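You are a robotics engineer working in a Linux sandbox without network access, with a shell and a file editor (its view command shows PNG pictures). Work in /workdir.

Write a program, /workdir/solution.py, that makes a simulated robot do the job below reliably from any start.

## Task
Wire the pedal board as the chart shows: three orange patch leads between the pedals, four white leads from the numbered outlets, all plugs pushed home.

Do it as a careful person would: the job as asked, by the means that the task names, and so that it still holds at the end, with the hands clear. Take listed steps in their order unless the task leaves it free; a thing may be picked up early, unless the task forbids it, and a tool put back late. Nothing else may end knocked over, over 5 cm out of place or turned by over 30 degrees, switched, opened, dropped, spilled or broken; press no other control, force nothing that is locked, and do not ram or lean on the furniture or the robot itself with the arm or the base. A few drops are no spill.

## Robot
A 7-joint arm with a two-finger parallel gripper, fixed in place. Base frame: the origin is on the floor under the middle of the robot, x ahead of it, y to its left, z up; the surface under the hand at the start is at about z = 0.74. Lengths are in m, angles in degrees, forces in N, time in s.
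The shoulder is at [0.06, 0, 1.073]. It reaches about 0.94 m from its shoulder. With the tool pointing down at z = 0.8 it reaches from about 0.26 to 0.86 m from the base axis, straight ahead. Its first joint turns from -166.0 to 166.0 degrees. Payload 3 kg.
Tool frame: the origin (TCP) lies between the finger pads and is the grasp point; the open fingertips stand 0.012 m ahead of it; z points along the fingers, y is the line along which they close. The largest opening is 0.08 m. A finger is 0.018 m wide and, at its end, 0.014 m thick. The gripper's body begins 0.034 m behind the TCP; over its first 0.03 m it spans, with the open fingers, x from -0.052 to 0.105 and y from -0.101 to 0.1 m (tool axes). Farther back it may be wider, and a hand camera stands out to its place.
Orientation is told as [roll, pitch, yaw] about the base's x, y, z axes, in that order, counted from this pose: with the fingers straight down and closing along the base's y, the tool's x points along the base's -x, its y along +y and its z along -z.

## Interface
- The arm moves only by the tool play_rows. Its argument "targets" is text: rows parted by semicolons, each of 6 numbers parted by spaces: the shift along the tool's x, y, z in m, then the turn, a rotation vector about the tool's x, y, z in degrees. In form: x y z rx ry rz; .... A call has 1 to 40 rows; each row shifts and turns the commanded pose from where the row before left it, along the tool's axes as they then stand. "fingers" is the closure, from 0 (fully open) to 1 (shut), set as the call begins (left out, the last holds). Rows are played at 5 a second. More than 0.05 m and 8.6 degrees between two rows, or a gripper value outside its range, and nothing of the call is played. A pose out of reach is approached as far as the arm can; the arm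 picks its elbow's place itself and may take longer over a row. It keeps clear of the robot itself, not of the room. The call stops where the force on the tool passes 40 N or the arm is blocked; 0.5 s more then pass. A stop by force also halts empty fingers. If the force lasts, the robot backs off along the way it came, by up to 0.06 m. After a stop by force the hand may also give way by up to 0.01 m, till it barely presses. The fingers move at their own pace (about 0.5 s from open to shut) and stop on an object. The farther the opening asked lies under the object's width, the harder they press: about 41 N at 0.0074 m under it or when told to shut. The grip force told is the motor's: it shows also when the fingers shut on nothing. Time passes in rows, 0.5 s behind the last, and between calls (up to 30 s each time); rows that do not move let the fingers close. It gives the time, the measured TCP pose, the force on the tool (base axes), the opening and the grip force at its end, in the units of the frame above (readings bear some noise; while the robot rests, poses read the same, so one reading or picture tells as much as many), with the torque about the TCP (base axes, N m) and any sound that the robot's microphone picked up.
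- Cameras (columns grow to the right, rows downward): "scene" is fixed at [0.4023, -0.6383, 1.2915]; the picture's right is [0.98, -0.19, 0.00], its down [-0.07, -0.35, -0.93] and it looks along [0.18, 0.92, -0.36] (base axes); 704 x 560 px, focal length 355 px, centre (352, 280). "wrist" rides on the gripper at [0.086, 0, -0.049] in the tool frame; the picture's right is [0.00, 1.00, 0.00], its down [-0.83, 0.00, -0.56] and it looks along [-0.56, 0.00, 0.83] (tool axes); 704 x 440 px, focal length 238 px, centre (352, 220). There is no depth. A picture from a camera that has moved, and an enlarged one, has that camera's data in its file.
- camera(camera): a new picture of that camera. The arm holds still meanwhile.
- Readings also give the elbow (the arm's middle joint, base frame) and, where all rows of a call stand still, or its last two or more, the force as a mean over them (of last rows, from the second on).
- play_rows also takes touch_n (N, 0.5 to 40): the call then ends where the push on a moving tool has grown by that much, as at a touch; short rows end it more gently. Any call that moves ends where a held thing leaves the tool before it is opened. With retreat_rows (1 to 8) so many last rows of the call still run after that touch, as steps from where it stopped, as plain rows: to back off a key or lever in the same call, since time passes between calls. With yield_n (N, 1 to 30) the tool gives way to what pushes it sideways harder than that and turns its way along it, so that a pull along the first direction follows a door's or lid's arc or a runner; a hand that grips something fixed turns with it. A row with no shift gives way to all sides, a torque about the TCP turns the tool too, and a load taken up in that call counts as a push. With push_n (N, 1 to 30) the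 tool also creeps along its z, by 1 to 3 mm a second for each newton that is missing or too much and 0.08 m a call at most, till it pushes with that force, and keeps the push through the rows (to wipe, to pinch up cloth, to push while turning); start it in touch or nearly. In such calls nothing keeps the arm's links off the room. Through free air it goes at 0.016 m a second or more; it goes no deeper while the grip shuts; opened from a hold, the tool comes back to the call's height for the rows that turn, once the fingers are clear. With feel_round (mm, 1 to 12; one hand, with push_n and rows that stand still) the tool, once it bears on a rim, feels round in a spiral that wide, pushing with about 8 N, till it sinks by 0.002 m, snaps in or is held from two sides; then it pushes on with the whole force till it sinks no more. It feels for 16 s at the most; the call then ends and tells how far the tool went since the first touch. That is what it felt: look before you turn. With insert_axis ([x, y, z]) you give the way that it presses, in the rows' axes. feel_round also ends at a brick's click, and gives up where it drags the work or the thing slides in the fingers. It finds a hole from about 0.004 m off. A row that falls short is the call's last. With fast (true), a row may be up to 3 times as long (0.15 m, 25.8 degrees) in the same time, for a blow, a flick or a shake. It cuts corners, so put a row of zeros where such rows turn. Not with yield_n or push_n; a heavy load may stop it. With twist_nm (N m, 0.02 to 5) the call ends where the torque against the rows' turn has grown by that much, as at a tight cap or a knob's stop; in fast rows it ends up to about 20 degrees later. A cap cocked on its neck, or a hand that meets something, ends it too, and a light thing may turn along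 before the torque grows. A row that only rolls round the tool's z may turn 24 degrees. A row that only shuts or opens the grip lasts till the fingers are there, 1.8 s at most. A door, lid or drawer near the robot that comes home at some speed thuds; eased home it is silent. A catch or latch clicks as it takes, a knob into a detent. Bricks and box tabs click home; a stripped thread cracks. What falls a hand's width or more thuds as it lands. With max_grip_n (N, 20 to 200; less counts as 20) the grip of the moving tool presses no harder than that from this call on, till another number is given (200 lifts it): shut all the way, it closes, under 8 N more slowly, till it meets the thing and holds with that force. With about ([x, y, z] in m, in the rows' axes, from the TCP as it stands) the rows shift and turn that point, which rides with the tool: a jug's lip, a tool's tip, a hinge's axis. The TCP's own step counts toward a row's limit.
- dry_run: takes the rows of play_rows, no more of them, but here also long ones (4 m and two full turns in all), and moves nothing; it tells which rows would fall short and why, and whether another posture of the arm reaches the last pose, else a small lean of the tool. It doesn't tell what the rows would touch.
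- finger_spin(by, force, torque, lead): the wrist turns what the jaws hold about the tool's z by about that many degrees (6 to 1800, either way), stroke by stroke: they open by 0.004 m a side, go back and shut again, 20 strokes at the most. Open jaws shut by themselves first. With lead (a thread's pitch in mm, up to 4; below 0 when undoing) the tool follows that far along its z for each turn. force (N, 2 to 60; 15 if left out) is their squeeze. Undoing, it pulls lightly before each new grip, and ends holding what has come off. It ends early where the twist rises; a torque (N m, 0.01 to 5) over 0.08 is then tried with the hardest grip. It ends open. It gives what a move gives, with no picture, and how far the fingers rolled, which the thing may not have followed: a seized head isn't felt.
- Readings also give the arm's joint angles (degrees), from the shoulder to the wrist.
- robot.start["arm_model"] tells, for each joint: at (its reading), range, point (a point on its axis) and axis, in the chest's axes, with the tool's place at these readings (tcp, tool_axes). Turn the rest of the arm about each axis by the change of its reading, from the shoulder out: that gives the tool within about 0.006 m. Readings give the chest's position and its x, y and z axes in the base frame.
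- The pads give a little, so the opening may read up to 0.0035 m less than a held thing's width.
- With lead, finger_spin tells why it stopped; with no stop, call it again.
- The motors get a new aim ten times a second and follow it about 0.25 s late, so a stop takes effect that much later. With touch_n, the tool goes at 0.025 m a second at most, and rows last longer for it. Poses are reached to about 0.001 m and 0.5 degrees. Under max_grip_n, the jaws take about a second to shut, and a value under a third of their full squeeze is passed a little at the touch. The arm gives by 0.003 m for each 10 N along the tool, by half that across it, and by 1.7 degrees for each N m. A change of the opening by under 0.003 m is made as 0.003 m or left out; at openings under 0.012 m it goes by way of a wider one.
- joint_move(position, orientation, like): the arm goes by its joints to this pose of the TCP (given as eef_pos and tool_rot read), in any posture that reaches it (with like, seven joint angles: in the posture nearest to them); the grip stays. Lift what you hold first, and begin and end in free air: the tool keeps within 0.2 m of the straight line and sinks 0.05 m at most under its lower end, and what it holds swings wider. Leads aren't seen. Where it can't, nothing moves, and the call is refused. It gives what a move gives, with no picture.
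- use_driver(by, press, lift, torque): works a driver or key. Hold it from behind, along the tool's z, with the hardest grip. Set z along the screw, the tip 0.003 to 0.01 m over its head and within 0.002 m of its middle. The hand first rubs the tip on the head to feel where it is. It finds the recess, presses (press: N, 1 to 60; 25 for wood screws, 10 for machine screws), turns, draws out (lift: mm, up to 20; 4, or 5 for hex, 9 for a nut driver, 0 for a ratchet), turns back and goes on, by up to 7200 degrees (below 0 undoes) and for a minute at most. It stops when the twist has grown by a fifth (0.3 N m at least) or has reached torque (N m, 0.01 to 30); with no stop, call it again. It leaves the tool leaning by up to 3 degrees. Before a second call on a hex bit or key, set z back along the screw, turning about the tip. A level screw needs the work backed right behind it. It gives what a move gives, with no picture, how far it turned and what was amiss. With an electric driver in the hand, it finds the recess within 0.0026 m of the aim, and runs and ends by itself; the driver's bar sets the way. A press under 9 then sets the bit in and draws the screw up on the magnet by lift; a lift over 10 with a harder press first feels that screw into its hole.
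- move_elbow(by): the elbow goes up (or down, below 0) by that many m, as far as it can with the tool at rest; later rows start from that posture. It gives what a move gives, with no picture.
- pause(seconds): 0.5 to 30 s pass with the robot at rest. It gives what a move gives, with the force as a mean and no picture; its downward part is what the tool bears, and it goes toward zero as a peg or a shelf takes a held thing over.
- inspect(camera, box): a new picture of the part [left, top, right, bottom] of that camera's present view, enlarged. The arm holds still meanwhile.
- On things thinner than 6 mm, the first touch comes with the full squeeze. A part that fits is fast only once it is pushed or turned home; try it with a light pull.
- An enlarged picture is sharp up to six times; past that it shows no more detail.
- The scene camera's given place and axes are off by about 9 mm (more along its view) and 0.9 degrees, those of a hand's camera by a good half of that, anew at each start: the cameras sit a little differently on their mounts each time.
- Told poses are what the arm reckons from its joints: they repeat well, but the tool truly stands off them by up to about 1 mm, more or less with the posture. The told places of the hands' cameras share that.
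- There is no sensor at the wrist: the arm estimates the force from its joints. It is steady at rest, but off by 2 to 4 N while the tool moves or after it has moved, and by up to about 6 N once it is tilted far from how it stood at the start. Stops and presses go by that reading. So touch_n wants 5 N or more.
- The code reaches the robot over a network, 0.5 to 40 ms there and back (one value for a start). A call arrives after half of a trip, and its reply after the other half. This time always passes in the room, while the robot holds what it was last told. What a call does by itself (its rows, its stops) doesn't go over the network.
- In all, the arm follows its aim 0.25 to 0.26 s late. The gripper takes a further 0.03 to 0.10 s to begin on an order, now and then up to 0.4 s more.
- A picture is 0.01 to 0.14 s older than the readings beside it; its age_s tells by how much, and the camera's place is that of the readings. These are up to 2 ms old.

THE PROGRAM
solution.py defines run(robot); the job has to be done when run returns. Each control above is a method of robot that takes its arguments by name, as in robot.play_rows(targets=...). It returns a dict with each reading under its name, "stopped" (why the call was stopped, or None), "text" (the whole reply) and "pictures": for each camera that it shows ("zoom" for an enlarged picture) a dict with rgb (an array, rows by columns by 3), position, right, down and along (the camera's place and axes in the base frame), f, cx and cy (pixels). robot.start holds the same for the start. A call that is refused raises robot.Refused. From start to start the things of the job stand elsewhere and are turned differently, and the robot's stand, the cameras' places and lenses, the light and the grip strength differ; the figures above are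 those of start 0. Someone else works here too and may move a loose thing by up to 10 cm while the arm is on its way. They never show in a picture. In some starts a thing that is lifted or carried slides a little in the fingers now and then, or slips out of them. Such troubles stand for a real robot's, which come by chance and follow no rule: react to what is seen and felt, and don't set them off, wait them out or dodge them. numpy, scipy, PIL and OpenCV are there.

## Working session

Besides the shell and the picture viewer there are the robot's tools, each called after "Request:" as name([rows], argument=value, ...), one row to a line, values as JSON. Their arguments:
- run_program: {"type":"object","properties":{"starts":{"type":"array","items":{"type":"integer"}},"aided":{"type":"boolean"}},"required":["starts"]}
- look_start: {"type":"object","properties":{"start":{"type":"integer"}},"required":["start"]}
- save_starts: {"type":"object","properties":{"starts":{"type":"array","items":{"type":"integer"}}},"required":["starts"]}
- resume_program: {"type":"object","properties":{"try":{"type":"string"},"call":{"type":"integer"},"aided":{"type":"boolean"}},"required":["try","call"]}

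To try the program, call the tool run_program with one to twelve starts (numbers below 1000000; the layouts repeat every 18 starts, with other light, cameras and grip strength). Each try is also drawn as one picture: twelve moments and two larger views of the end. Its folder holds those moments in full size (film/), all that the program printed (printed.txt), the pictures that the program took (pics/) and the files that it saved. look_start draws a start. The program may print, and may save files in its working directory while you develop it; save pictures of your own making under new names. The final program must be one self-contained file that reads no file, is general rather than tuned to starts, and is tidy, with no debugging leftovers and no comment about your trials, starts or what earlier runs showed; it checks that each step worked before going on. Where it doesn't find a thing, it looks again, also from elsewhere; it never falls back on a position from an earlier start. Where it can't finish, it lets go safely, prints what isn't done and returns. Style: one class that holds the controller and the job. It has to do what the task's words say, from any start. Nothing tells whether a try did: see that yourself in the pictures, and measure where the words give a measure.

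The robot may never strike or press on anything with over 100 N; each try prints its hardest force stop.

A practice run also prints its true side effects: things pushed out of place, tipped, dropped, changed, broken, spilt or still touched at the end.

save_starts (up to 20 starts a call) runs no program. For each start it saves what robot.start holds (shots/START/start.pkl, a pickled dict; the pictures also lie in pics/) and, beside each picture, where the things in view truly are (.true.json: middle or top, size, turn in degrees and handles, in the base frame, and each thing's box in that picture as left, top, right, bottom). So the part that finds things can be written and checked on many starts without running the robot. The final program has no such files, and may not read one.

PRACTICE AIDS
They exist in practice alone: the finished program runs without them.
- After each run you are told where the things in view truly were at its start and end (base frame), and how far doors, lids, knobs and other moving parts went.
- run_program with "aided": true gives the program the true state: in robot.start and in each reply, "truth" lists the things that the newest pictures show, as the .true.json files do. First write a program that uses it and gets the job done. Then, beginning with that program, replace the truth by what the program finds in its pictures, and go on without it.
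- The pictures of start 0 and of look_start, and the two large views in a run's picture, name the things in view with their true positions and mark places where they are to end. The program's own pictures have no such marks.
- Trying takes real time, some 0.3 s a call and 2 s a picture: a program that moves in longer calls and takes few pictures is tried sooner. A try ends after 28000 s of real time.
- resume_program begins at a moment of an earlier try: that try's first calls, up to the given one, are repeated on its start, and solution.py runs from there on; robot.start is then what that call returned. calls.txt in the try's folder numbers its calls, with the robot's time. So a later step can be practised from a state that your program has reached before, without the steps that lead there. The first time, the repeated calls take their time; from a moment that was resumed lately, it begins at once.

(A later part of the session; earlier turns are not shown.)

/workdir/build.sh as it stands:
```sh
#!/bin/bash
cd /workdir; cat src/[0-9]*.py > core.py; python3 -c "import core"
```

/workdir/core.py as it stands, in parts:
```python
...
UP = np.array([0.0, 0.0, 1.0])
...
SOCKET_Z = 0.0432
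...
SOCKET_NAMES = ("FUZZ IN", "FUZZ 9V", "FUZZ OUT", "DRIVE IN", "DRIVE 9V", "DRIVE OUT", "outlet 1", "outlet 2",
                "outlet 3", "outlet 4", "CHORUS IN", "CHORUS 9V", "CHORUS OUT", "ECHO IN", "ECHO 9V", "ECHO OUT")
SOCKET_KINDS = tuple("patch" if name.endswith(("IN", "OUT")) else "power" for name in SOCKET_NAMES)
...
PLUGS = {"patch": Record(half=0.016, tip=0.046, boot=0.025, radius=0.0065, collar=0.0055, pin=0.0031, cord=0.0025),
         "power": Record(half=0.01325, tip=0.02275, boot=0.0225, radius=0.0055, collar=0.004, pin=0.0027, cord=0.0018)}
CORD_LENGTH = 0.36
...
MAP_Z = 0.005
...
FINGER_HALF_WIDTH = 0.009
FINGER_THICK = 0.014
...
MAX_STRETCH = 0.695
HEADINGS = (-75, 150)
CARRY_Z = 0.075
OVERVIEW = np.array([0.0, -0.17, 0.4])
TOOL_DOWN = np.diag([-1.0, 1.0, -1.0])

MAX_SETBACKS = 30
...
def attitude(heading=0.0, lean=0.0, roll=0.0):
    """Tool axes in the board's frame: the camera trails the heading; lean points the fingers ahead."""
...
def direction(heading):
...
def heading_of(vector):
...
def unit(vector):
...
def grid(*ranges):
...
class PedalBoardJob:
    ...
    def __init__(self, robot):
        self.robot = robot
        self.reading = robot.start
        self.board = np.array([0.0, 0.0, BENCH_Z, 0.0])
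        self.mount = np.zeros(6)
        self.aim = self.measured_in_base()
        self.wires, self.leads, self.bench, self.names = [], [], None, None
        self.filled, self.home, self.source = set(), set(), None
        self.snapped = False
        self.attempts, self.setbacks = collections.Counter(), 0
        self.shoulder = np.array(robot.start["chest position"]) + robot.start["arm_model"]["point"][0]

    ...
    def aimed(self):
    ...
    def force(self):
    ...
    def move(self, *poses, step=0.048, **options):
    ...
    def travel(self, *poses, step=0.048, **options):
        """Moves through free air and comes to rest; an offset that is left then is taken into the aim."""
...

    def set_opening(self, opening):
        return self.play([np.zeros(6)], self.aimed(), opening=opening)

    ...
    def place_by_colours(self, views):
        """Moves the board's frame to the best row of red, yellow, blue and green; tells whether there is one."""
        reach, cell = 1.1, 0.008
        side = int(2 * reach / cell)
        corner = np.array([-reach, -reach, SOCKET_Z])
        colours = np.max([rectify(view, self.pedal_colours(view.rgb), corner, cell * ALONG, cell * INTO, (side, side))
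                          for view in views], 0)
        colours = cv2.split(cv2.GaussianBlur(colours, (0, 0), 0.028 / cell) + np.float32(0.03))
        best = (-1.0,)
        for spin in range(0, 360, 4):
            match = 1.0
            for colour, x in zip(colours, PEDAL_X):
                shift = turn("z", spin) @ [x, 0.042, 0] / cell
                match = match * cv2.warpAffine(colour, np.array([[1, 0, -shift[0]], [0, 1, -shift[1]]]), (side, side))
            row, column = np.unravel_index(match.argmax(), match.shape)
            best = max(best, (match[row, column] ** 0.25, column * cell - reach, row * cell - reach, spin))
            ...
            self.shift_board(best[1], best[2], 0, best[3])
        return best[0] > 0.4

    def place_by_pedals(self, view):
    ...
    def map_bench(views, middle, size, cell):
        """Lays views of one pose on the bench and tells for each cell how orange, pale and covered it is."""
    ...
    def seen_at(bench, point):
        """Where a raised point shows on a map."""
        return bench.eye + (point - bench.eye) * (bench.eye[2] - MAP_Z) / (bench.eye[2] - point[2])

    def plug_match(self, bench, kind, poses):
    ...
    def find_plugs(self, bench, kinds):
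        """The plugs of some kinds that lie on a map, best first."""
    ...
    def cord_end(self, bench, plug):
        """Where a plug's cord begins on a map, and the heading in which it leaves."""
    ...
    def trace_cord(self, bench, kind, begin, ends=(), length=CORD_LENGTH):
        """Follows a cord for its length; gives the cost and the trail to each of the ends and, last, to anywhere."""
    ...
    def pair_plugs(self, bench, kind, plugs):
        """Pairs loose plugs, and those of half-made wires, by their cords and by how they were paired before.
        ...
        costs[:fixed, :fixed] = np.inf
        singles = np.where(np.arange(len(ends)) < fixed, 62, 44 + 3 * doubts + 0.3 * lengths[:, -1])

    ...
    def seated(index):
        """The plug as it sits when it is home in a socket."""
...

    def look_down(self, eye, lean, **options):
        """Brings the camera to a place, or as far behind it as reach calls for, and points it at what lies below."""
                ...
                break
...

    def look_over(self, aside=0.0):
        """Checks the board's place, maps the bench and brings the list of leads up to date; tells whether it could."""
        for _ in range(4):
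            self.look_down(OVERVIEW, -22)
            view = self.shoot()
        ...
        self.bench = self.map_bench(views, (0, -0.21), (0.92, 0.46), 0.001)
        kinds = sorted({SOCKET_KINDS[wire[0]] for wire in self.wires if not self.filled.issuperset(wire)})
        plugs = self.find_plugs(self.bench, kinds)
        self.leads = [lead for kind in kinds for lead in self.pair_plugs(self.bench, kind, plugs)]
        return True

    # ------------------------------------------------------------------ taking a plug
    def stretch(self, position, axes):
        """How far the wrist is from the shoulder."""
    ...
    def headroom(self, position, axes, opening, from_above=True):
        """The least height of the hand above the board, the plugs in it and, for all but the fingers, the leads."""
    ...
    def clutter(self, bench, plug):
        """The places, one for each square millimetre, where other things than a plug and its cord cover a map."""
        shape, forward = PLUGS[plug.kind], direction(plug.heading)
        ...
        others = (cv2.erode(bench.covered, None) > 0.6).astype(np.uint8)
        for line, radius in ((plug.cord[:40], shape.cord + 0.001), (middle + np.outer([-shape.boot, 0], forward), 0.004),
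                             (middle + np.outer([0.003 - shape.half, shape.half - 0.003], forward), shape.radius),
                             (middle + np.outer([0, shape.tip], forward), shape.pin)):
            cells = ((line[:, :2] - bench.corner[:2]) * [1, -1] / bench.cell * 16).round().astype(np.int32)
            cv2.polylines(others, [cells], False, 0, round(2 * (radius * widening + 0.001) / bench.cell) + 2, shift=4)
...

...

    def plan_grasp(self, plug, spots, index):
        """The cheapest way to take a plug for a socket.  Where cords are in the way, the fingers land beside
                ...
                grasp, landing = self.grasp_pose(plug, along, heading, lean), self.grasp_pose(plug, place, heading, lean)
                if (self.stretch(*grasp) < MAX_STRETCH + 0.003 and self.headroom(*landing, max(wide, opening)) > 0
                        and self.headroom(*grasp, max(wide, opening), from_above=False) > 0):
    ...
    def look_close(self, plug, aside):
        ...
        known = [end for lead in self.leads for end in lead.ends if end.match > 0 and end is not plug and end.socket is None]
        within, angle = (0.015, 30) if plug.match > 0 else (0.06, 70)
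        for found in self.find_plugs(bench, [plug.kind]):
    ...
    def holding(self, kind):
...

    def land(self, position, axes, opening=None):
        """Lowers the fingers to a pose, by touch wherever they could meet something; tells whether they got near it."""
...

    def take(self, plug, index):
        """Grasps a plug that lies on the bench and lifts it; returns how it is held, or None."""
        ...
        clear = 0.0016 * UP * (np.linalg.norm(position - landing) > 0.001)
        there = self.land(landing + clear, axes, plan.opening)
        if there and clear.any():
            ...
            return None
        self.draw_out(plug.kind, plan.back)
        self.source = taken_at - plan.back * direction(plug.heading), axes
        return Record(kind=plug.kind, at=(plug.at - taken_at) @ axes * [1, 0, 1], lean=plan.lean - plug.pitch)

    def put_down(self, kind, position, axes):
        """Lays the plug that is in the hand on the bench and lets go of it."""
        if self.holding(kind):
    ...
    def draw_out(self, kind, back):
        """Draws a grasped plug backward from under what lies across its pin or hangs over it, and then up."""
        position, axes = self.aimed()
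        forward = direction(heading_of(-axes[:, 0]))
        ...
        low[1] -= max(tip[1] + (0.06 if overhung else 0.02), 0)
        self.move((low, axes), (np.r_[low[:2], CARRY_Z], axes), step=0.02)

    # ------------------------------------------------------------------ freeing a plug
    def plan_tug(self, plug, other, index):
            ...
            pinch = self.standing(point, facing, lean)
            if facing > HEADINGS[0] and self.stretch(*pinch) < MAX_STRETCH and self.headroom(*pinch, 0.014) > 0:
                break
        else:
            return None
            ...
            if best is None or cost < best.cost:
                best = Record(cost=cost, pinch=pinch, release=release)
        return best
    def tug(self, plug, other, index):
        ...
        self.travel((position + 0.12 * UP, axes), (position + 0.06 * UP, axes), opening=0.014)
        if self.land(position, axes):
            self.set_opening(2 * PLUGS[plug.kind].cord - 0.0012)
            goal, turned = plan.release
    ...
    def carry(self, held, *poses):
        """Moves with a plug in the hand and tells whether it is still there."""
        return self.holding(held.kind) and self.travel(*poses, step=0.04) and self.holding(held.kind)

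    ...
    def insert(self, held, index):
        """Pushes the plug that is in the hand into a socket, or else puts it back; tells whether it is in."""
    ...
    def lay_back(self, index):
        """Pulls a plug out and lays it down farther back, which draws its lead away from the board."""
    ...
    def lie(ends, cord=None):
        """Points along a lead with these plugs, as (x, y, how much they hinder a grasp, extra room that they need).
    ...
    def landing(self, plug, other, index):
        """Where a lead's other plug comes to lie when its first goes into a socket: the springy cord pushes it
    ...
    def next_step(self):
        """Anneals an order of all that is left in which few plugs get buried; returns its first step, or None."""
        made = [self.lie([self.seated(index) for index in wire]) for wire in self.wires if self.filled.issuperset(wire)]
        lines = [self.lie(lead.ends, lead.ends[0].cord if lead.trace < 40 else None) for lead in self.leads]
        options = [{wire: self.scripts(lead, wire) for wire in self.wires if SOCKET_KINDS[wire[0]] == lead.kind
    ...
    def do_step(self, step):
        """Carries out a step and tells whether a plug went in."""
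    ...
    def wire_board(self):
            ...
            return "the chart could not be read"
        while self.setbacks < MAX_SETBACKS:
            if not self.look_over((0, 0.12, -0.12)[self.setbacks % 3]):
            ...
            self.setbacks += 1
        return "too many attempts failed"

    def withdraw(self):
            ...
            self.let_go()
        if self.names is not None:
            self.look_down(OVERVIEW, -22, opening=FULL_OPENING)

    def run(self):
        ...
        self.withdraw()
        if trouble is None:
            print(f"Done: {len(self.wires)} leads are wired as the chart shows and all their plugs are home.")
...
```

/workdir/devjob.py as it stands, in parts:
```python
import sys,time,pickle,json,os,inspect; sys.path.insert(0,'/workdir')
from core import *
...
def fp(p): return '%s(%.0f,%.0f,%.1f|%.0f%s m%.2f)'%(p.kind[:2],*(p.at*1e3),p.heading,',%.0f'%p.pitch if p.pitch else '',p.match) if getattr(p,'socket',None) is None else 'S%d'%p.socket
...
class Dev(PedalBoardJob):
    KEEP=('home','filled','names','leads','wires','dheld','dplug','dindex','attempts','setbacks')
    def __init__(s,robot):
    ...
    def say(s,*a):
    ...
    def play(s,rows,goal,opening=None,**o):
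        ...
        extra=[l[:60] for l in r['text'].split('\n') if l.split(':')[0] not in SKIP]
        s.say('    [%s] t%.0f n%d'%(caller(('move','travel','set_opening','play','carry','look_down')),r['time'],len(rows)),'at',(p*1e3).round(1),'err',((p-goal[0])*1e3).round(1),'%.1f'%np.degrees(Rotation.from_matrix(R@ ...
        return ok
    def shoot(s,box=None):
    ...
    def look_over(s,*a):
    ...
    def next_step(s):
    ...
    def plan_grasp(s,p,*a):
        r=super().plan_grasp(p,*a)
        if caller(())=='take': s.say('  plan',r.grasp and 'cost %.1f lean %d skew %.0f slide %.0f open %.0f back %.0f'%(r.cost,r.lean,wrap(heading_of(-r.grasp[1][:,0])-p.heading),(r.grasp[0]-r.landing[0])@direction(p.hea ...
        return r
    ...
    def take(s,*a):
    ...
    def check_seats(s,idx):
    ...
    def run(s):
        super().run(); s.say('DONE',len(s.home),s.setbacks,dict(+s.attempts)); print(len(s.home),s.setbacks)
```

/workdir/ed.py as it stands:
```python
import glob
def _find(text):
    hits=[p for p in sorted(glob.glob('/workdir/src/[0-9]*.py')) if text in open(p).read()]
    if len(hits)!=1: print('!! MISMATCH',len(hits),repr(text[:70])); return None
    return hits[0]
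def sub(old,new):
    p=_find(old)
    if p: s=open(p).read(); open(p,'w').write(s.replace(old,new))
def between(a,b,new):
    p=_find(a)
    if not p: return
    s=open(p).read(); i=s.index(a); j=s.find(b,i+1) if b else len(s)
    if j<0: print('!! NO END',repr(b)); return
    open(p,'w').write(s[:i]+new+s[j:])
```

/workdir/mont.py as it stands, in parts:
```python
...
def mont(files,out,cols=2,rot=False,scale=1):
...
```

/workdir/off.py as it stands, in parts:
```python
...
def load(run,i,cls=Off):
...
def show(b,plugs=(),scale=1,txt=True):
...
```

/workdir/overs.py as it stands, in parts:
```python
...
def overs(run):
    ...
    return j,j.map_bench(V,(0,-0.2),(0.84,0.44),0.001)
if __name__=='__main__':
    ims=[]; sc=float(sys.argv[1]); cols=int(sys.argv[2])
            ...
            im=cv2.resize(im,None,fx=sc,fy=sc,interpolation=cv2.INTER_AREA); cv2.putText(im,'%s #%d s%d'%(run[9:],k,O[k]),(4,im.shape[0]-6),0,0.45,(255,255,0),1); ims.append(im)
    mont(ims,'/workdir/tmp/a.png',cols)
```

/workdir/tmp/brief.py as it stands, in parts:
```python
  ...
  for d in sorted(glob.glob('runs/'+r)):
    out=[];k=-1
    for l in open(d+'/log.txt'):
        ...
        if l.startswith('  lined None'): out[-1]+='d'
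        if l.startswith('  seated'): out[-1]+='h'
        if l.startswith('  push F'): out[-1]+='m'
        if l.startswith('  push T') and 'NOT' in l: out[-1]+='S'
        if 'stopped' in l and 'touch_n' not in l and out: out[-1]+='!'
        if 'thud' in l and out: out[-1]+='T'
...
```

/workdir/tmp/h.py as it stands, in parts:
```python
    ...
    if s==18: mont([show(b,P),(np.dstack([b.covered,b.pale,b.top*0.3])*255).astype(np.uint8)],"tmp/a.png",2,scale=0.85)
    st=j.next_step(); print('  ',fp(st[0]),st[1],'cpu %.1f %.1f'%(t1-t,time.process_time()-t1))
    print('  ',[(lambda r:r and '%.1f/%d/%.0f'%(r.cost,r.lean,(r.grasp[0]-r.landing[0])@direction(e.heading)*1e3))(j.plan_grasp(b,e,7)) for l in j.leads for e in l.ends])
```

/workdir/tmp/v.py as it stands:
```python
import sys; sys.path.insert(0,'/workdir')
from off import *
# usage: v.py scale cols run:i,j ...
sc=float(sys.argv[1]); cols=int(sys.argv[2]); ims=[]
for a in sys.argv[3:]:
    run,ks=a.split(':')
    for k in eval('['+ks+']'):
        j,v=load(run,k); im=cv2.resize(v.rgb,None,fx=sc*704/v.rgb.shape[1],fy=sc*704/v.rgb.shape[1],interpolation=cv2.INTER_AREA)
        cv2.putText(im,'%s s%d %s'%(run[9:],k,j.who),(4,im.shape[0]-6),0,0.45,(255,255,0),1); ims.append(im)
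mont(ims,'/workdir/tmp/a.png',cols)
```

```bash
cd /workdir && cp -r src tmp/src_v4 && python3 - <<'E'
from ed import *
sub("        self.snapped = False\n        self.attempts","        self.arches, self.wary, self.snapped = {}, False, False\n        self.attempts")
sub('''    def set_opening(self, opening):''','''    def ease(self, *poses):
        """Moves through free air, but by touch while a seated lead may have caught on the hand; tells whether none pulls."""
        if not self.wary:
            return self.travel(*poses, step=0.04)
        for pose in poses:
            for _ in range(4):
                arrived = self.move(pose, touch_n=6)
                if np.linalg.norm(self.force()) > 7.5:
                    return False
                if arrived:
                    break
        return self.travel(poses[-1])

    def set_opening(self, opening):''')
sub('''        return bench.eye + (point - bench.eye) * (bench.eye[2] - MAP_Z) / (bench.eye[2] - point[2])
''','''        return bench.eye + (point - bench.eye) * (bench.eye[2] - MAP_Z) / (bench.eye[2] - point[..., 2:])
''')
sub('''    def look_down(self, eye, lean, **options):''','''    def trace_arch(self, index):
        """Points in space along the cord of a seated plug, which leaves it level and sinks to the bench."""
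        plug, bench = self.seated(index), self.bench
        made = any(index in wire and self.filled.issuperset(wire) for wire in self.wires)
        trail = self.trace_cord(bench, plug.kind, self.cord_end(bench, plug), length=0.19 if made else 0.26)[0].trail
        heights = np.maximum(SOCKET_Z - 0.00085 * np.arange(len(trail)), MAP_Z)[:, None]
        return np.hstack([trail[:, :2] + (bench.eye[:2] - trail[:, :2]) * (heights - MAP_Z) / (bench.eye[2] - MAP_Z), heights])

    def look_down(self, eye, lean, **options):''')
sub('''        kinds = sorted({SOCKET_KINDS''','''        self.arches = {index: self.trace_arch(index) for index in self.filled}
        kinds = sorted({SOCKET_KINDS''')
between("        for line, radius in ((plug.cord[:40]","            cells = ((line",'''        lines = [(plug.cord[:40], shape.cord + 0.001), (middle + np.outer([-shape.boot, 0], forward), 0.004),
                 (middle + np.outer([0.003 - shape.half, shape.half - 0.003], forward), shape.radius),
                 (middle + np.outer([0, shape.tip], forward), shape.pin)]
        for line, radius in lines + [(self.seen_at(bench, arch[arch[:, 2] > 0.025]), 0.005) for arch in self.arches.values()]:
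''')
sub('''where other things than a plug and its cord cover a map."""''','''where low things other than a plug and its cord cover a map."""''')
sub('''    def plan_grasp(self, plug, spots, index):''','''    def arch_room(self, places, axes, opening):
        """How far the nearest arching cord passes outside the fingertips, for each of some places of the hand."""
        x, y = direction(heading_of(-axes[:, 0]))[:2]
        points = np.vstack([np.ones((1, 3)), *self.arches.values()])
        gaps = np.abs((points - places[..., None, :])[..., :2] @ np.array([[x, y], [y, -x]]))
        return (gaps - [FINGER_HALF_WIDTH, opening / 2 + FINGER_THICK]).max(-1).min(-1)

    def plan_entry(self, position, axes, opening):
        """The way down to a pose, with its cost.  A cord that arches over it would hook on the pads if it got
        between them, so the fingers then come down shut at an entry beside it and push it off with their backs."""
        if self.arch_room(position, axes, opening) > 0 and self.headroom(position, axes, opening) > 0:
            return 0, None
        if self.headroom(position, axes, opening, from_above=False) > 0:
            offsets = grid(*[np.arange(-0.045, 0.046, 0.005)] * 2, [0])
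            costs = 1.5 + 60 * np.linalg.norm(offsets, axis=1) + 900 * np.maximum(0.004 - self.arch_room(position + offsets, axes, 0), 0)
            for number in np.argsort(costs)[:25]:
                entry = position + offsets[number]
                if (self.stretch(entry, axes) < MAX_STRETCH + 0.003 and self.headroom(entry, axes, 0.002) > 0
                        and self.headroom((entry + position) / 2, axes, 0.002, from_above=False) > 0):
                    return costs[number], entry
        return np.inf, None

    def plan_grasp(self, plug, spots, index):''')
between("                if (self.stretch(*grasp) < MAX_STRETCH + 0.003 and self.headroom(*landing","        return best\n",'''                if self.stretch(*grasp) > MAX_STRETCH + 0.003 or self.headroom(*grasp, max(wide, opening), from_above=False) <= 0:
                    continue
                extra, entry = self.plan_entry(*landing, opening)
                if cost + extra < best.cost:
                    back = shape.tip + 0.005 if ahead > 8 or place < along - 0.004 else 0.012
                    best = Record(cost=cost + extra, lean=lean, grasp=grasp, landing=landing, entry=entry, opening=opening,
                                  wide=wide, back=back)
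''')
between("    def land(self, position, axes, opening=None):","    def take(self",'''    def get_clear(self):
        """Takes the empty hand up by touch.  If a cord hangs on a finger, turns the hand so that it can slide off."""
        low, axes = self.aimed()
        for heading in (80, -75, 120, 0):
            if not self.wary or self.ease((np.array([low[0], min(low[1], -0.12), 0.24]), axes)):
                break
            self.move((low, axes))
            axes = attitude(heading)
            self.travel((low, axes), opening=0.06)
        self.wary = False

    def land(self, position, axes, opening=None, entry=None):
        """Lowers the fingers to a pose, by touch wherever they could meet something; tells whether they got near it."""
        near = self.arch_room(position, axes, 0.03) < 0.008
        self.wary |= near
        first = position if entry is None else entry + SKIM * UP
        self.travel((np.r_[first[:2], position[2] + 0.06], axes), opening=opening if entry is None else 0.002)
        self.move((np.r_[first[:2], max(first[2] + 0.024, 0.062 * near)], axes))
        self.move((first, axes), touch_n=9)
        if entry is not None:
            self.move((position + SKIM * UP, axes), touch_n=9)
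            if np.linalg.norm(self.pose()[0] - position - SKIM * UP) > 0.004:
                return False
            self.set_opening(opening)
            self.move((position, axes), touch_n=9)
        return self.pose()[0][2] < position[2] + 0.007

''')
sub('''        self.travel((np.r_[first[:2], position[2] + 0.06], axes), opening=opening if entry is None else 0.002)
        self.move((np.r_[first[:2], max(first[2] + 0.024, 0.062 * near)], axes))
''','''        if entry is not None:
            self.travel((entry + 0.06 * UP, axes), opening=0.002)
        self.move((np.r_[first[:2], position[2] + 0.06], axes), (np.r_[first[:2], max(first[2] + 0.024, 0.062 * near)], axes),
                  opening=opening if entry is None else None)
''')
sub("CARRY_Z = 0.075\n","CARRY_Z = 0.075\nSKIM = 0.014\n")
sub("there = self.land(landing + clear, axes, plan.opening)","there = self.land(landing + clear, axes, plan.opening, plan.entry)")
sub('''        self.draw_out(plug.kind, plan.back)
        self.source = taken_at - plan.back * direction(plug.heading), axes
''','''        self.source = taken_at - plan.back * direction(plug.heading), axes
        if not self.draw_out(plug.kind, plan.back):
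            self.put_down(plug.kind, *self.source)
            return None
''')
sub('''        self.move((low, axes), (np.r_[low[:2], CARRY_Z], axes), step=0.02)
''','''        return self.ease((low, axes), (np.r_[low[:2], CARRY_Z], axes)) or not self.holding(kind)
''')
sub('''from under what lies across its pin or hangs over it, and then up."""''','''from under what lies across its pin or hangs over it, and then up.
        Tells whether nothing held it back."""''')
sub("        return self.holding(held.kind) and self.travel(*poses, step=0.04) and self.holding(held.kind)","        return self.holding(held.kind) and self.ease(*poses) and self.holding(held.kind)")
sub('''"""Moves with a plug in the hand and tells whether it is still there."""''','''"""Moves with a plug in the hand and tells whether it has come along freely."""''')
sub('''            if facing > HEADINGS[0] and self.stretch(*pinch) < MAX_STRETCH and self.headroom(*pinch, 0.014) > 0:
                break
''','''            if facing > HEADINGS[0] and self.stretch(*pinch) < MAX_STRETCH:
                extra, entry = self.plan_entry(*pinch, 0.014)
                if extra < 5:
                    break
''')
sub("best = Record(cost=cost, pinch=pinch, release=release)","best = Record(cost=cost, pinch=pinch, entry=entry, release=release)")
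sub("        if self.land(position, axes):\n            self.set_opening(2 * PLUGS","        if self.land(position, axes, 0.014, plan.entry):\n            self.set_opening(2 * PLUGS")
sub('''        """Checks the board's place, maps the bench and brings the list of leads up to date; tells whether it could."""
''','''        """Checks the board's place, maps the bench and brings the list of leads up to date; tells whether it could."""
        self.get_clear()
''')
sub('''        made = [self.lie([self.seated(index) for index in wire]) for wire in self.wires if self.filled.issuperset(wire)]
''','''        made = [self.lie([self.seated(index) for index in wire], np.vstack([self.arches[index] for index in wire]))
                for wire in self.wires if self.filled.issuperset(wire)]
''')
sub('''        if self.names is not None:
            self.look_down''','''        if self.names is not None:
            self.get_clear()
            self.look_down''')
E
./build.sh; sed -i "s/KEEP=('home',/KEEP=('home','arches',/; s/caller(('move','travel',/caller(('move','ease','travel',/" devjob.py
python3 - <<'E'
s=open('/workdir/devjob.py').read()
s=s.replace("r.opening*1e3,r.back*1e3))","r.opening*1e3,r.back*1e3)+('' if r.entry is None else ' ENTRY %s'%((r.entry-r.landing[0])[:2]*1e3).round()))")
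open('/workdir/devjob.py','w').write(s)
E
cat > tmp/plan2.py <<'E'
import sys,re,time; sys.path.insert(0,'/workdir')
from off import *
from overs import overs
def prep(run,n):
    V=[load(run,i)[1] for i in (n,n+1,n+2)]; j=load(run,n)[0]
    if not j.filled: j.filled=set(j.home)
    j.bench=j.map_bench(V,(0,-0.21),(0.92,0.46),0.001)
    j.arches={i:j.trace_arch(i) for i in j.filled}
    kinds=sorted({SOCKET_KINDS[w[0]] for w in j.wires if not j.filled.issuperset(w)})
    P=j.find_plugs(j.bench,kinds); j.plugs=P
    j.leads=[l for k in kinds for l in j.pair_plugs(j.bench,k,P)]
    return j
def picture(j,st=None):
    im=show(j.bench,[e for l in j.leads for e in l.ends if e.socket is None],txt=False)
    px=lambda p: tuple(int(round(t)) for t in (p[:2]-j.bench.corner[:2])*[1,-1]/j.bench.cell)
    for a in j.arches.values():
        for p in a: cv2.circle(im,px(p),1,(0,0,255),-1)
    if st is not None and st.what=='take' and st.plug.match>0:
        g=j.plan_grasp(st.plug,j.clutter(j.bench,st.plug),st.index)
        if g.grasp:
            for pos,op,c in ((g.landing[0],g.opening,(255,255,0)),)+(((g.entry,0.002,(255,0,0)),) if g.entry is not None else ()):
                R=g.grasp[1]; f=unit(-R[:,0]*[1,1,0]); s=np.cross(f,UP)
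                cv2.polylines(im,[np.array([px(pos+a*0.009*f+b*(op/2+0.014)*s) for a,b in ((1,1),(1,-1),(-1,-1),(-1,1))])],True,c,1)
    return im
if __name__=='__main__':
  ims=[]
  for a in sys.argv[3:]:
    run,ks=a.split(':'); O=overs(run)
    for k in eval('['+ks+']'):
        t0=time.time(); j=prep(run,O[k]); t=time.time(); st=j.next_step()
        txt='%s #%d '%(run[9:],k)+('%s %s>%d %.1f'%(st.what,fp(st.plug),st.index,st.cost) if st else 'none')
        print(txt,'cpu %.1f %.1f'%(t-t0,time.time()-t))
        im=picture(j,st)[:340,110:810]; cv2.putText(im,txt,(4,330),0,0.6,(255,255,0),2)
        ims.append(cv2.resize(im,None,fx=float(sys.argv[1]),fy=float(sys.argv[1]),interpolation=cv2.INTER_AREA))
  mont(ims,'/workdir/tmp/a.png',int(sys.argv[2]))
E
python3 tmp/plan2.py 0.66 3 014_start77:0,2 011_start73:0,11,14,15 011_start74:8,13,19
```

```text
77 #0 take po(138,-75,5.5|24 m0.97)>9 0.0 cpu 4.6 8.1
77 #2 take po(142,-78,5.5|-16 m0.84)>8 2.1 cpu 5.2 9.1
73 #0 take pa(207,-96,6.5|10 m0.87)>13 0.0 cpu 4.9 8.3
73 #11 take po(90,-108,5.5|2 m0.94)>9 6.0 cpu 5.0 1.3
73 #14 tug pa(-146,-156,6.5|-58 m0.66)>2 13.0 cpu 3.2 3.2
73 #15 take pa(-185,-40,6.5|-11 m0.70)>2 10.3 cpu 2.9 1.5
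74 #8 take pa(-50,-128,6.5|-2 m0.89)>5 1.1 cpu 7.5 5.4
74 #13 take pa(-159,-145,6.5|22 m0.67)>3 8.5 cpu 3.7 9.6
74 #19 take pa(-274,-108,6.5|52 m0.85)>2 10.0 cpu 3.7 0.1
```

View /workdir/tmp/a.png

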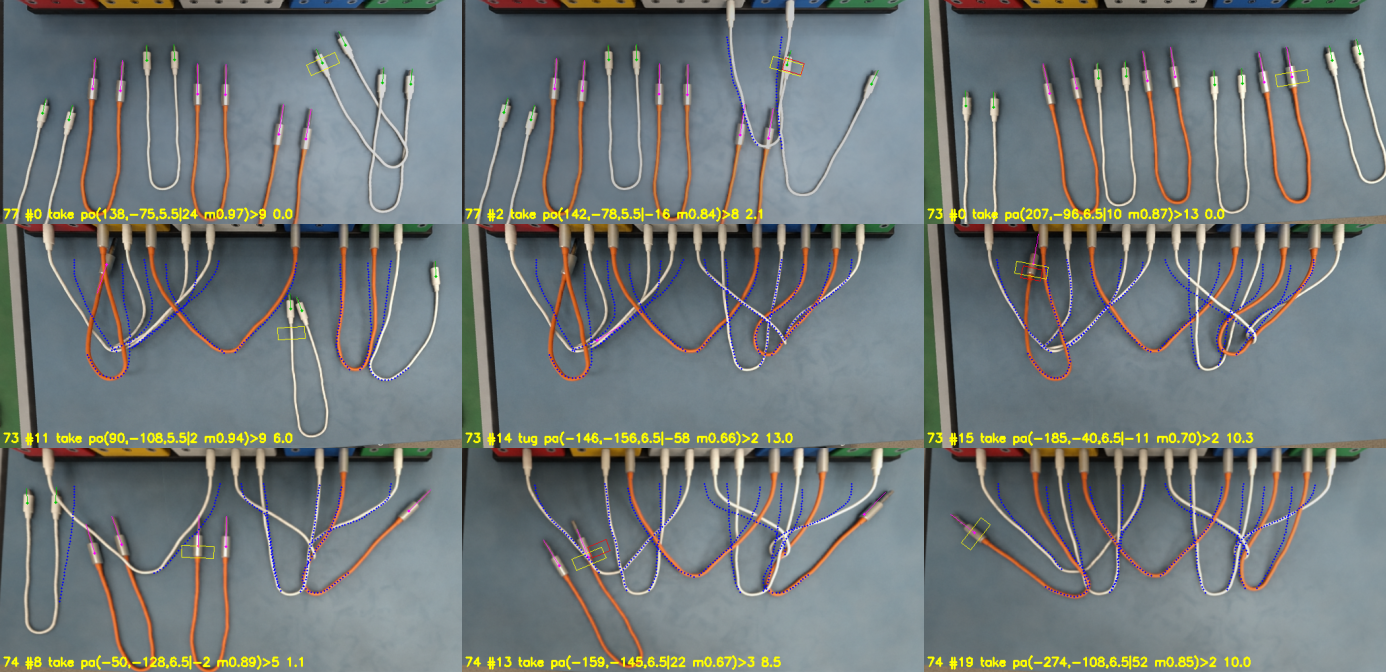

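```bash
cd /workdir && python3 - <<'E'
from ed import *
between("    def trace_arch(self, index):","    def look_down(self",'''    def trace_arches(self):
        """Points in space along the cord of each seated plug, which leaves it level and sinks to the bench."""
        bench = self.bench
        trails = {end.socket: end.cord[:52] for lead in self.leads for end in lead.ends if end.socket is not None}
        for wire in filter(self.filled.issuperset, self.wires):
            begin, end = (self.cord_end(bench, self.seated(index)) for index in wire)
            trace = min(self.trace_cord(bench, SOCKET_KINDS[wire[0]], begin, [end], 1.05 * CORD_LENGTH)[:1],
                        key=lambda trace: trace.cost)
            trails.update(zip(wire, (trace.trail[:39], trace.trail[::-1][:39])))
        for index, trail in trails.items():
            heights = np.maximum(SOCKET_Z - 0.00085 * np.arange(len(trail)), MAP_Z)[:, None]
            share = (heights - MAP_Z) / (bench.eye[2] - MAP_Z)
            trails[index] = np.hstack([trail[:, :2] + share * (bench.eye[:2] - trail[:, :2]), heights])
        return trails

''')
sub('''            trace = min(self.trace_cord(bench, SOCKET_KINDS[wire[0]], begin, [end], 1.05 * CORD_LENGTH)[:1],
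                        key=lambda trace: trace.cost)
            trails.update(zip(wire, (trace.trail[:39], trace.trail[::-1][:39])))
''','''            trail = self.trace_cord(bench, SOCKET_KINDS[wire[0]], begin, [end], 1.05 * CORD_LENGTH)[0].trail
            trails.update(zip(wire, (trail[:39], trail[::-1][:39])))
''')
sub("        self.arches = {index: self.trace_arch(index) for index in self.filled}\n","")
sub("for lead in self.pair_plugs(self.bench, kind, plugs)]\n","for lead in self.pair_plugs(self.bench, kind, plugs)]\n        self.arches = self.trace_arches()\n")
sub("np.arange(len(ends)) < fixed, 62,","np.arange(len(ends)) < fixed, 54,")
sub("(0.015, 30) if plug.match > 0","(0.025, 30) if plug.match > 0")
E
./build.sh; python3 - <<'E'
s=open('/workdir/tmp/plan2.py').read()
s=s.replace("    j.arches={i:j.trace_arch(i) for i in j.filled}\n","").replace("    return j\n","    j.arches=j.trace_arches()\n    return j\n")
open('/workdir/tmp/plan2.py','w').write(s)
E
cat > tmp/verify.py <<'E'
import sys,re,time; sys.path.insert(0,'/workdir'); sys.path.insert(0,'/workdir/tmp')
from off import *
from overs import overs
def matchings(L):
    if not L: yield (); return
    for k in range(1,len(L)):
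        for m in matchings(L[1:k]+L[k+1:]): yield ((L[0],L[k]),)+m
for pat in sys.argv[1:]:
  for d in sorted(glob.glob('runs/'+pat)):
    run=d[5:]; O=overs(run)
    if not O: continue
    n=O[-1]; V=[load(run,i)[1] for i in (n,n+1,n+2)]; j=load(run,n)[0]
    if not j.filled: j.filled=set(j.home)
    b=j.map_bench(V,(0,-0.21),(0.92,0.46),0.001); out=[]
    for kind in PLUGS:
        W=[w for w in j.wires if SOCKET_KINDS[w[0]]==kind and j.filled.issuperset(w)]; I=sorted(np.ravel(W).tolist())
        if len(W)<2: continue
        S=np.array([j.cord_end(b,j.seated(i)) for i in I]); T=[j.trace_cord(b,kind,s,S,1.05*CORD_LENGTH) for s in S]
        C=np.array([[t.cost for t in r[:-1]] for r in T]); C=np.minimum(C,C.T); c=lambda m: sum(C[I.index(x),I.index(y)] for x,y in m)
        true=tuple(sorted(W)); alt=min((c(m),m) for m in matchings(I) if m!=true)
        out.append('%s %s margin %.0f'%(kind,[round(c([w])) for w in true],alt[0]-c(true)))
    print(run,len(j.filled),' | '.join(out),flush=True)
E
python3 tmp/verify.py '010*' '011*'; grep -n "13[0-4]\.[0-9] s" runs/014_start77/calls.txt
```

```text
010_start54 12 patch [918, 637, 1871] margin -1240 | power [779, 82, 486] margin -512
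010_start55 13 patch [10, 12, 27] margin 336 | power [16, 62, 13] margin -33
010_start56 1 
010_start57 14 patch [7, 5, 8] margin 305 | power [16, 9, 17, 9] margin 15
010_start58 10 patch [67, 19, 87] margin 196
010_start59 7 patch [123, 1727] margin 2840
010_start60 8 patch [2815, 3825] margin 1894 | power [3250, 495] margin 812
010_start61 10 patch [1819, 139] margin 8283 | power [485, 583, 16] margin -16
010_start62 13 patch [1973, 2511, 2413] margin -2999 | power [2496, 620, 67] margin -1207
010_start65 8 patch [162, 90, 232] margin 241
010_start68 14 patch [7, 5, 8] margin 310 | power [10, 9, 21, 9] margin 0
010_start71 0 
011_start73 14 patch [12, 6, 10] margin 271 | power [10, 8, 16, 10] margin 1
011_start74 14 patch [7, 4, 8] margin 307 | power [12, 9, 24, 9] margin 2
011_start75 14 patch [8, 6, 9] margin 290 | power [15, 9, 16, 10] margin 15
86:86 131.5 s play_rows
87:87 132.2 s play_rows
88:88 133.5 s play_rows
```

```bash
cd /workdir && cat >> devjob.py <<'E'
    def restore(s,run,n):
        rec=pickle.load(open('/workdir/runs/%s/s%03d.pkl'%(run,n),'rb')); s.board=rec['board']; s.mount=rec['mount']; s.__dict__.update(pickle.loads(rec['state']))
        s.survey_board=lambda: True; s.read_chart=lambda: True
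E
cat > solution.py <<'E'
import sys; sys.path.insert(0,'/workdir')
from devjob import *
def run(robot):
    if 'arm_model' not in robot.start or 'wrist' not in robot.start.get('pictures',{}):
        st=pickle.load(open('/workdir/runs/014_start77/s000.pkl','rb'))
        robot.start.setdefault('arm_model',pickle.load(open('/workdir/shots/0/start.pkl','rb'))['arm_model']); robot.start.setdefault('pictures',{})['wrist']=st['picture']
    j=Dev(robot); j.restore('014_start77',28); j.wary=True; j.shoot(); j.get_clear(); j.shoot(); j.look_over()
E
```

```text
(no output)
```

Request:
resume_program(try="014_start77", call=88)

```text
start 77: the program ran to its end; ended at 147 s after 15 calls; force stops 0; side effects: pb board tipped; pb board was pushed out of place; pb power5 lead is still touched; picture: runs/015_start77/film.png
truly, at the start (base frame, m): power lead middle [0.106, 0.61, 0.742]; power plug middle [0.192, 0.685, 0.745], turned 120.0 degrees; power plug middle [0.214, 0.649, 0.745], turned 120.0 degrees; patch lead middle [0.201, 0.569, 0.743]; patch plug middle [0.28, 0.664, 0.746], turned 130.0 degrees; patch plug middle [0.307, 0.632, 0.746], turned 130.0 degrees; power lead middle [0.298, 0.534, 0.742]; power plug middle [0.36, 0.63, 0.745], turned 136.0 degrees; power plug middle [0.39, 0.601, 0.745], turned 136.0 degrees; patch lead middle [0.313, 0.447, 0.743]; patch plug middle [0.386, 0.547, 0.746], turned 134.0 degrees; patch plug middle [0.415, 0.517, 0.746], turned 134.0 degrees; power lead middle [0.538, 0.33, 0.744]; power plug middle [0.545, 0.441, 0.745], turned 161.0 degrees; power plug middle [0.589, 0.435, 0.745], turned 164.0 degrees; patch lead middle [0.345, 0.328, 0.743]
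truly, at the end (base frame, m): power lead middle [0.106, 0.61, 0.742]; power plug middle [0.192, 0.685, 0.745], turned 120.0 degrees; power plug middle [0.214, 0.649, 0.745], turned 120.0 degrees; patch lead middle [0.201, 0.569, 0.743]; patch plug middle [0.28, 0.664, 0.746], turned 130.0 degrees; patch plug middle [0.307, 0.632, 0.746], turned 130.0 degrees; power lead middle [0.298, 0.534, 0.742]; power plug middle [0.36, 0.63, 0.745], turned 136.0 degrees; power plug middle [0.39, 0.601, 0.745], turned 136.0 degrees; patch lead middle [0.313, 0.447, 0.743]; patch plug middle [0.386, 0.547, 0.746], turned 134.0 degrees; patch plug middle [0.415, 0.517, 0.746], turned 134.0 degrees; power lead middle [0.436, 0.524, 0.99]; power plug middle [0.461, 0.561, 0.882], turned 102.0 degrees; power plug middle [0.476, 0.484, 0.885], turned 70.0 degrees; patch lead middle [0.342, 0.327, 0.743]
```

```bash
cd /workdir && cut -c1-260 runs/015_start77/log.txt | head -20; python3 tmp/v.py 0.66 3 015_start77:0,1,2
```

```text
    shot 0 run
    [get_clear] t136 n3 at [ 135.4 -111.8  146.5] err [ -0.3   8.2 -93.5] 0.0 F [-2.  1. -1.] gap 19.8 q4 112 {'touch_n': 6} stopped in row 2: the force on the tool changed by as much a r25
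    [get_clear] t138 n2 at [ 135.4 -113.2  153.8] err [ -0.3   6.8 -86.2] 0.3 F [ 1.  1. -3.] gap 19.8 q4 112 {'touch_n': 6} stopped in row 1: the force on the tool changed by as much a r12
    [get_clear] t139 n2 at [ 135.7 -112.6  157.4] err [ -0.    7.4 -82.6] 0.4 F [-1.  1. -3.] gap 19.8 q4 112 {'touch_n': 6} stopped in row 1: the force on the tool changed by as much a r8
    [get_clear] t140 n2 at [ 135.8 -113.3  159.1] err [  0.1   6.7 -80.9] 0.4 F [-1.  3. -3.] gap 19.8 q4 112 {'touch_n': 6} stopped in row 1: the force on the tool changed by as much a r10
    [get_clear] t141 n3 at [ 134.1 -121.5  233.3] err [-1.6 -1.5 -6.7] 0.8 F [ -5.   6. -16.] gap 20.4 q4 111 r9
    shot 1 run
    [look_over] t143 n5 at [   0.5 -110.7  321.8] err [ 0.5 -2.1 -0.6] 0.4 F [ 2. -1. -6.] gap 19.5 q4 74 r14
    shot 2 look_over
BOARD moved None [0. 0. 0. 0.]
    [look_over] t144 n2 at [   0.8 -107.   320. ] err [ 0.8  1.6 -2.4] 0.3 F [  1.   2. -10.] gap 19.2 q4 73 r13
    shot 3 look_over
BOARD moved None [0. 0. 0. 0.]
    [look_over] t146 n2 at [   0.7 -106.9  320. ] err [ 0.7  1.7 -2.4] 0.3 F [  2.   2. -10.] gap 19.2 q4 73 r10
    shot 4 look_over
BOARD moved None [0. 0. 0. 0.]
    [look_over] t147 n2 at [   0.7 -106.9  320. ] err [ 0.7  1.7 -2.4] 0.3 F [  1.   2. -10.] gap 19.2 q4 73 r11
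    shot 5 look_over
BOARD moved None [0. 0. 0. 0.]
OVER s3 pa(71,-184,6.5|-9 m0.78)-pa(114,-189,6.5|-10 m0.79):7 pa(-52,-122,6.5|-0 m0.86)-pa(-9,-123,6.5|-1 m0.86):7 pa(-210,-114,6.5|-4 m0.91)-pa(-168,-117,6.5|-4 m0.93):7 po(142,-78,5.5|-16 m0.84)-po(270,-107,5.5|-24 m0.83):14 po(-287,-150,5.5|-13 m0.94)-po(-2
```

View /workdir/tmp/a.png

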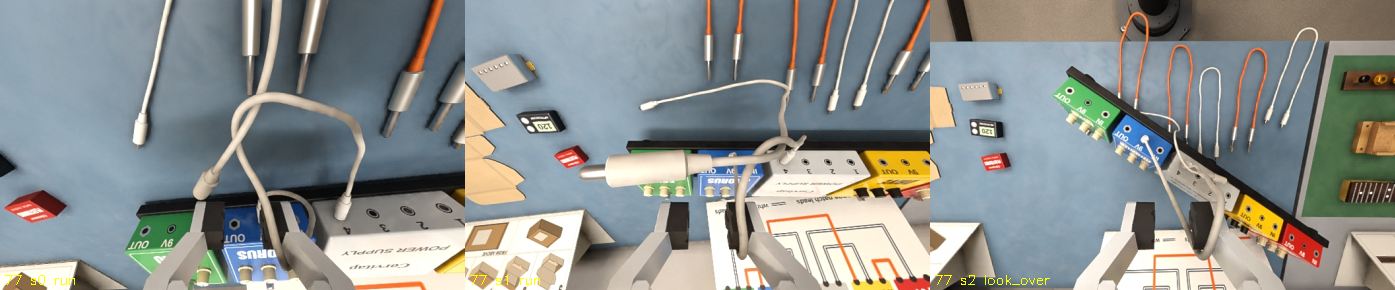

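```bash
cd /workdir && python3 - <<'E'
from ed import *
between("        for pose in poses:\n            for _ in range(4):","    def set_opening",'''        return all(any(self.move(pose, touch_n=6) for _ in range(3)) for pose in poses) and self.travel(poses[-1])

''')
E
./build.sh
```

```text
(no output)
```

Request:
resume_program(try="014_start77", call=88)

```text
start 77: the program ran to its end; ended at 163 s after 20 calls; force stops 0; side effects: none; picture: runs/016_start77/film.png
truly, at the start (base frame, m): power lead middle [0.106, 0.61, 0.742]; power plug middle [0.192, 0.685, 0.745], turned 120.0 degrees; power plug middle [0.214, 0.649, 0.745], turned 120.0 degrees; patch lead middle [0.201, 0.569, 0.743]; patch plug middle [0.28, 0.664, 0.746], turned 130.0 degrees; patch plug middle [0.307, 0.632, 0.746], turned 130.0 degrees; power lead middle [0.298, 0.534, 0.742]; power plug middle [0.36, 0.63, 0.745], turned 136.0 degrees; power plug middle [0.39, 0.601, 0.745], turned 136.0 degrees; patch lead middle [0.313, 0.447, 0.743]; patch plug middle [0.386, 0.547, 0.746], turned 134.0 degrees; patch plug middle [0.415, 0.517, 0.746], turned 134.0 degrees; power lead middle [0.538, 0.33, 0.744]; power plug middle [0.545, 0.441, 0.745], turned 161.0 degrees; power plug middle [0.589, 0.435, 0.745], turned 164.0 degrees; patch lead middle [0.345, 0.328, 0.743]
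truly, at the end (base frame, m): power lead middle [0.106, 0.61, 0.742]; power plug middle [0.192, 0.685, 0.745], turned 120.0 degrees; power plug middle [0.214, 0.649, 0.745], turned 120.0 degrees; patch lead middle [0.201, 0.569, 0.743]; patch plug middle [0.28, 0.664, 0.746], turned 130.0 degrees; patch plug middle [0.307, 0.632, 0.746], turned 130.0 degrees; power lead middle [0.298, 0.534, 0.742]; power plug middle [0.36, 0.63, 0.745], turned 136.0 degrees; power plug middle [0.39, 0.601, 0.745], turned 136.0 degrees; patch lead middle [0.313, 0.447, 0.743]; patch plug middle [0.386, 0.547, 0.746], turned 134.0 degrees; patch plug middle [0.415, 0.517, 0.746], turned 134.0 degrees; power lead middle [0.481, 0.439, 0.786]; power plug middle [0.515, 0.544, 0.784], turned 133.0 degrees; power plug middle [0.569, 0.483, 0.784], turned 133.0 degrees; patch lead middle [0.345, 0.328, 0.743]
```

```bash
cd /workdir && cut -c1-200 runs/016_start77/log.txt | head -20; grep OVER runs/016_start77/log.txt; python3 tmp/v.py 0.66 3 016_start77:1,2,4
```

```text
    shot 0 run
    [<genexpr>] t136 n3 at [ 135.8 -111.4  146.2] err [  0.1   8.6 -93.8] 0.0 F [-2.  0. -1.] gap 19.8 q4 112 {'touch_n': 6} stopped in row 2: the force on the tool changed by as much a r28
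    [<genexpr>] t138 n2 at [ 135.8 -112.7  152.3] err [  0.1   7.3 -87.7] 0.1 F [ 1.  1. -2.] gap 19.8 q4 112 {'touch_n': 6} stopped in row 1: the force on the tool changed by as much a r11
    [<genexpr>] t139 n2 at [ 135.8 -112.7  156.2] err [  0.1   7.3 -83.8] 0.1 F [-1.  0. -2.] gap 19.8 q4 112 {'touch_n': 6} stopped in row 1: the force on the tool changed by as much a r10
    [get_clear] t140 n2 at [ 135.4 -107.9  101.4] err [-0.3 -0.4  0.9] 0.0 F [-2.  1.  1.] gap 19.8 q4 111 r9
    [get_clear] t143 n12 at [ 135.9 -106.5  100.7] err [0.2 1.1 0.2] 0.4 F [-1.  4. -2.] gap 59.1 q4 110 r33
    [<genexpr>] t144 n3 at [ 135.1 -107.4  105.4] err [  -0.6   12.6 -134.6] 0.5 F [-1.  1. -0.] gap 59.7 q4 110 {'touch_n': 6} stopped in row 1: the force on the tool changed by as much a r11
    [<genexpr>] t146 n3 at [ 134.9 -109.9  127.9] err [  -0.8   10.1 -112.1] 0.2 F [-0.  2. -2.] gap 59.7 q4 111 {'touch_n': 6} stopped in row 1: the force on the tool changed by as much a r14
    [<genexpr>] t147 n3 at [ 135.7 -110.2  132.6] err [  -0.     9.8 -107.4] 0.2 F [-1.  1.  0.] gap 59.7 q4 111 {'touch_n': 6} stopped in row 1: the force on the tool changed by as much a r9
    [get_clear] t148 n1 at [ 135.5 -106.9  100.9] err [-0.2  0.6  0.4] 0.2 F [-2. -1. -0.] gap 59.7 q4 110 r4
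    [get_clear] t152 n20 at [ 135.4 -107.4  101.2] err [-0.3  0.1  0.7] 0.2 F [-1. -1.  2.] gap 59.7 q4 111 r21
    [<genexpr>] t158 n3 at [ 135.1 -120.5  240.5] err [-0.7 -0.5  0.5] 0.1 F [-0. -1. -0.] gap 59.7 q4 111 {'touch_n': 6} r12
    [get_clear] t159 n2 at [ 135.1 -120.3  240.3] err [-0.7 -0.3  0.3] 0.1 F [-0. -1. -0.] gap 59.7 q4 111 r2
    shot 1 run
    [look_over] t162 n11 at [  -0.5 -109.5  322.8] err [-0.5 -0.9  0.4] 0.2 F [ 0.  1. -2.] gap 59.7 q4 74 r4
    shot 2 look_over
BOARD moved [[-7.1, 1.9], [-7.5, -16.6]] [-10.91   0.71   0.    -2.23]
    [look_over] t163 n2 at [   0.3 -109.2  322.4] err [ 0.3 -0.6  0. ] 0.2 F [-1.  0.  0.] gap 59.7 q4 76 r2
    shot 3 look_over
    shot 4 look_over
OVER s3 pa(86,-178,6.5|-8 m0.81)-pa(129,-177,6.5|-7 m0.74):9 pa(-39,-116,6.5|2 m0.86)-pa(4,-115,6.5|1 m0.84):7 pa(-197,-114,6.5|-2 m0.91)-pa(-156,-116,6.5|-2 m0.93):7 po(54,70,5.5|1 m0.00)-po(232,-121,5.5|-65 m0.95):25 po(-272,-154,5.5|-11 m0.95)-po(-231,-163,5.5|-11 m0.92):7 po(-118,-68,5.5|4 m0.98)-po(-75,-67,5.5|3 m0.97):7 
```

View /workdir/tmp/a.png

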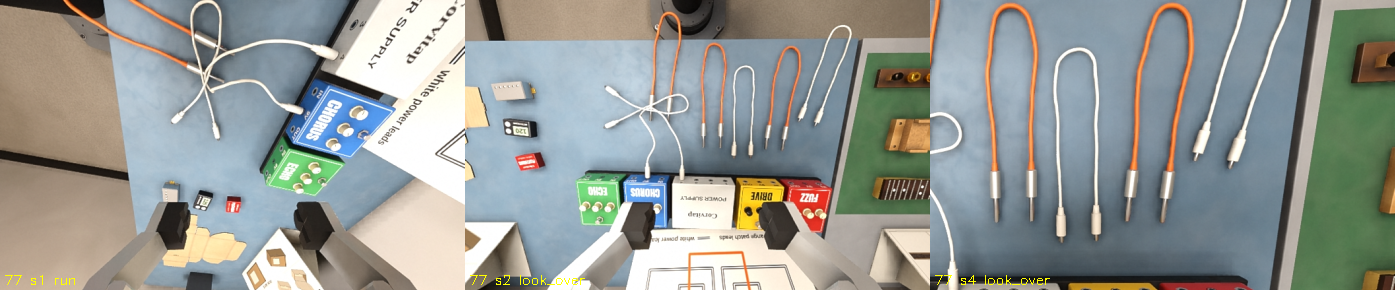

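```bash
cd /workdir && python3 - <<'E'
from ed import *
sub("self.filled, self.home, self.source = set(), set(), None","self.filled, self.home, self.traced, self.source = set(), set(), set(), None")
sub('''            trail = self.trace_cord(bench, SOCKET_KINDS[wire[0]], begin, [end], 1.05 * CORD_LENGTH)[0].trail
            trails.update(zip(wire, (trail[:39], trail[::-1][:39])))
''','''            trace = self.trace_cord(bench, SOCKET_KINDS[wire[0]], begin, [end], 1.05 * CORD_LENGTH)[0]
            trails.update(zip(wire, (trace.trail[:39], trace.trail[::-1][:39])))
            if trace.cost < 40:
                self.traced.add(wire)
''')
sub('''which leaves it level and sinks to the bench."""''','''which leaves it level and sinks to the bench.
        Notes the wires whose cord is seen to run from the one socket to the other."""''')
between("        while self.setbacks < MAX_SETBACKS:","        return \"too many",'''        latest = None
        while self.setbacks < MAX_SETBACKS:
            if not self.look_over((0, 0.12, -0.12)[self.setbacks % 3]):
                return "the pedal board was lost from view"
            untraced = any(latest in wire for wire in self.wires if self.filled.issuperset(wire) and wire not in self.traced)
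            if untraced and self.attempts["trace", latest] < 3:
                self.attempts["trace", latest] += 1
                if self.attempts["trace", latest] == 3:
                    self.lay_back(latest)
            elif len(self.filled) == 2 * len(self.wires):
                if self.check_seats(self.filled):
                    return None
            else:
                step = self.next_step()
                if step is not None and self.do_step(step):
                    latest = step.index
                    if latest in self.home or self.check_seats({latest}):
                        continue
            self.setbacks += 1
''')
between("        if trouble is None:","\n\ndef run(robot)",'''        print("All plugs are home." if trouble is None else f"Not done: {trouble}.")
        for wire in self.wires:
            state = "not wired" if not self.home.issuperset(wire) else "wired" if wire in self.traced else "cord not confirmed"
            print(f"{SOCKET_NAMES[wire[0]]} to {SOCKET_NAMES[wire[1]]}: {state}")
''')
E
./build.sh; sed -i "s/KEEP=('home',/KEEP=('home','traced',/; s/caller(('move','ease',/caller(('move','ease','<genexpr>',/" devjob.py
python3 - <<'E'
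s=open('/workdir/devjob.py').read()
s=s.replace("        super().run(); s.say('DONE',len(s.home),s.setbacks,dict(+s.attempts)); print(len(s.home),s.setbacks)\n",
"""        import io,contextlib
        o=io.StringIO()
        with contextlib.redirect_stdout(o): super().run()
        s.say('DONE',len(s.home),s.setbacks,dict(+s.attempts)); print(o.getvalue().split('\\n')[0],'home',len(s.home),'traced',len(s.traced),'setbacks',s.setbacks)
""")
open('/workdir/devjob.py','w').write(s)
s=open('/workdir/tmp/brief.py').read()
s=s.replace("        if l.startswith('  seated'): out[-1]+='h'\n","        if l.startswith('  seated') and not seats: out[-1]+='h'\n        if l.startswith('SEATS'): seats=True; out.append('SEATS')\n        if l.startswith('CHECKED'): seats=False; out[-1]+=l.split()[1][0]\n        if l.startswith('  pull'): out.append('pull'+l.split()[1])\n        if 'ENTRY' in l and not out[-1].endswith('e'): out[-1]+='e'\n        if '[get_clear]' in l and 'stopped' in l: out[-1]+='H'\n        if 'left the tool' in l: out[-1]+='L'\n")
s=s.replace("out=[];k=-1","out=[];k=-1;seats=False").replace("if 'stopped' in l and 'touch_n' not in l and out","if 'stopped' in l and 'touch_n' not in l and 'left the' not in l and out")
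open('/workdir/tmp/brief.py','w').write(s)
E
cat > solution.py <<'E'
import sys; sys.path.insert(0,'/workdir')
from devjob import *
core.MAX_SETBACKS=14
def run(robot):
    Dev(robot).run()
E
cp solution.py tmp/devsol.py
```

```text
(no output)
```

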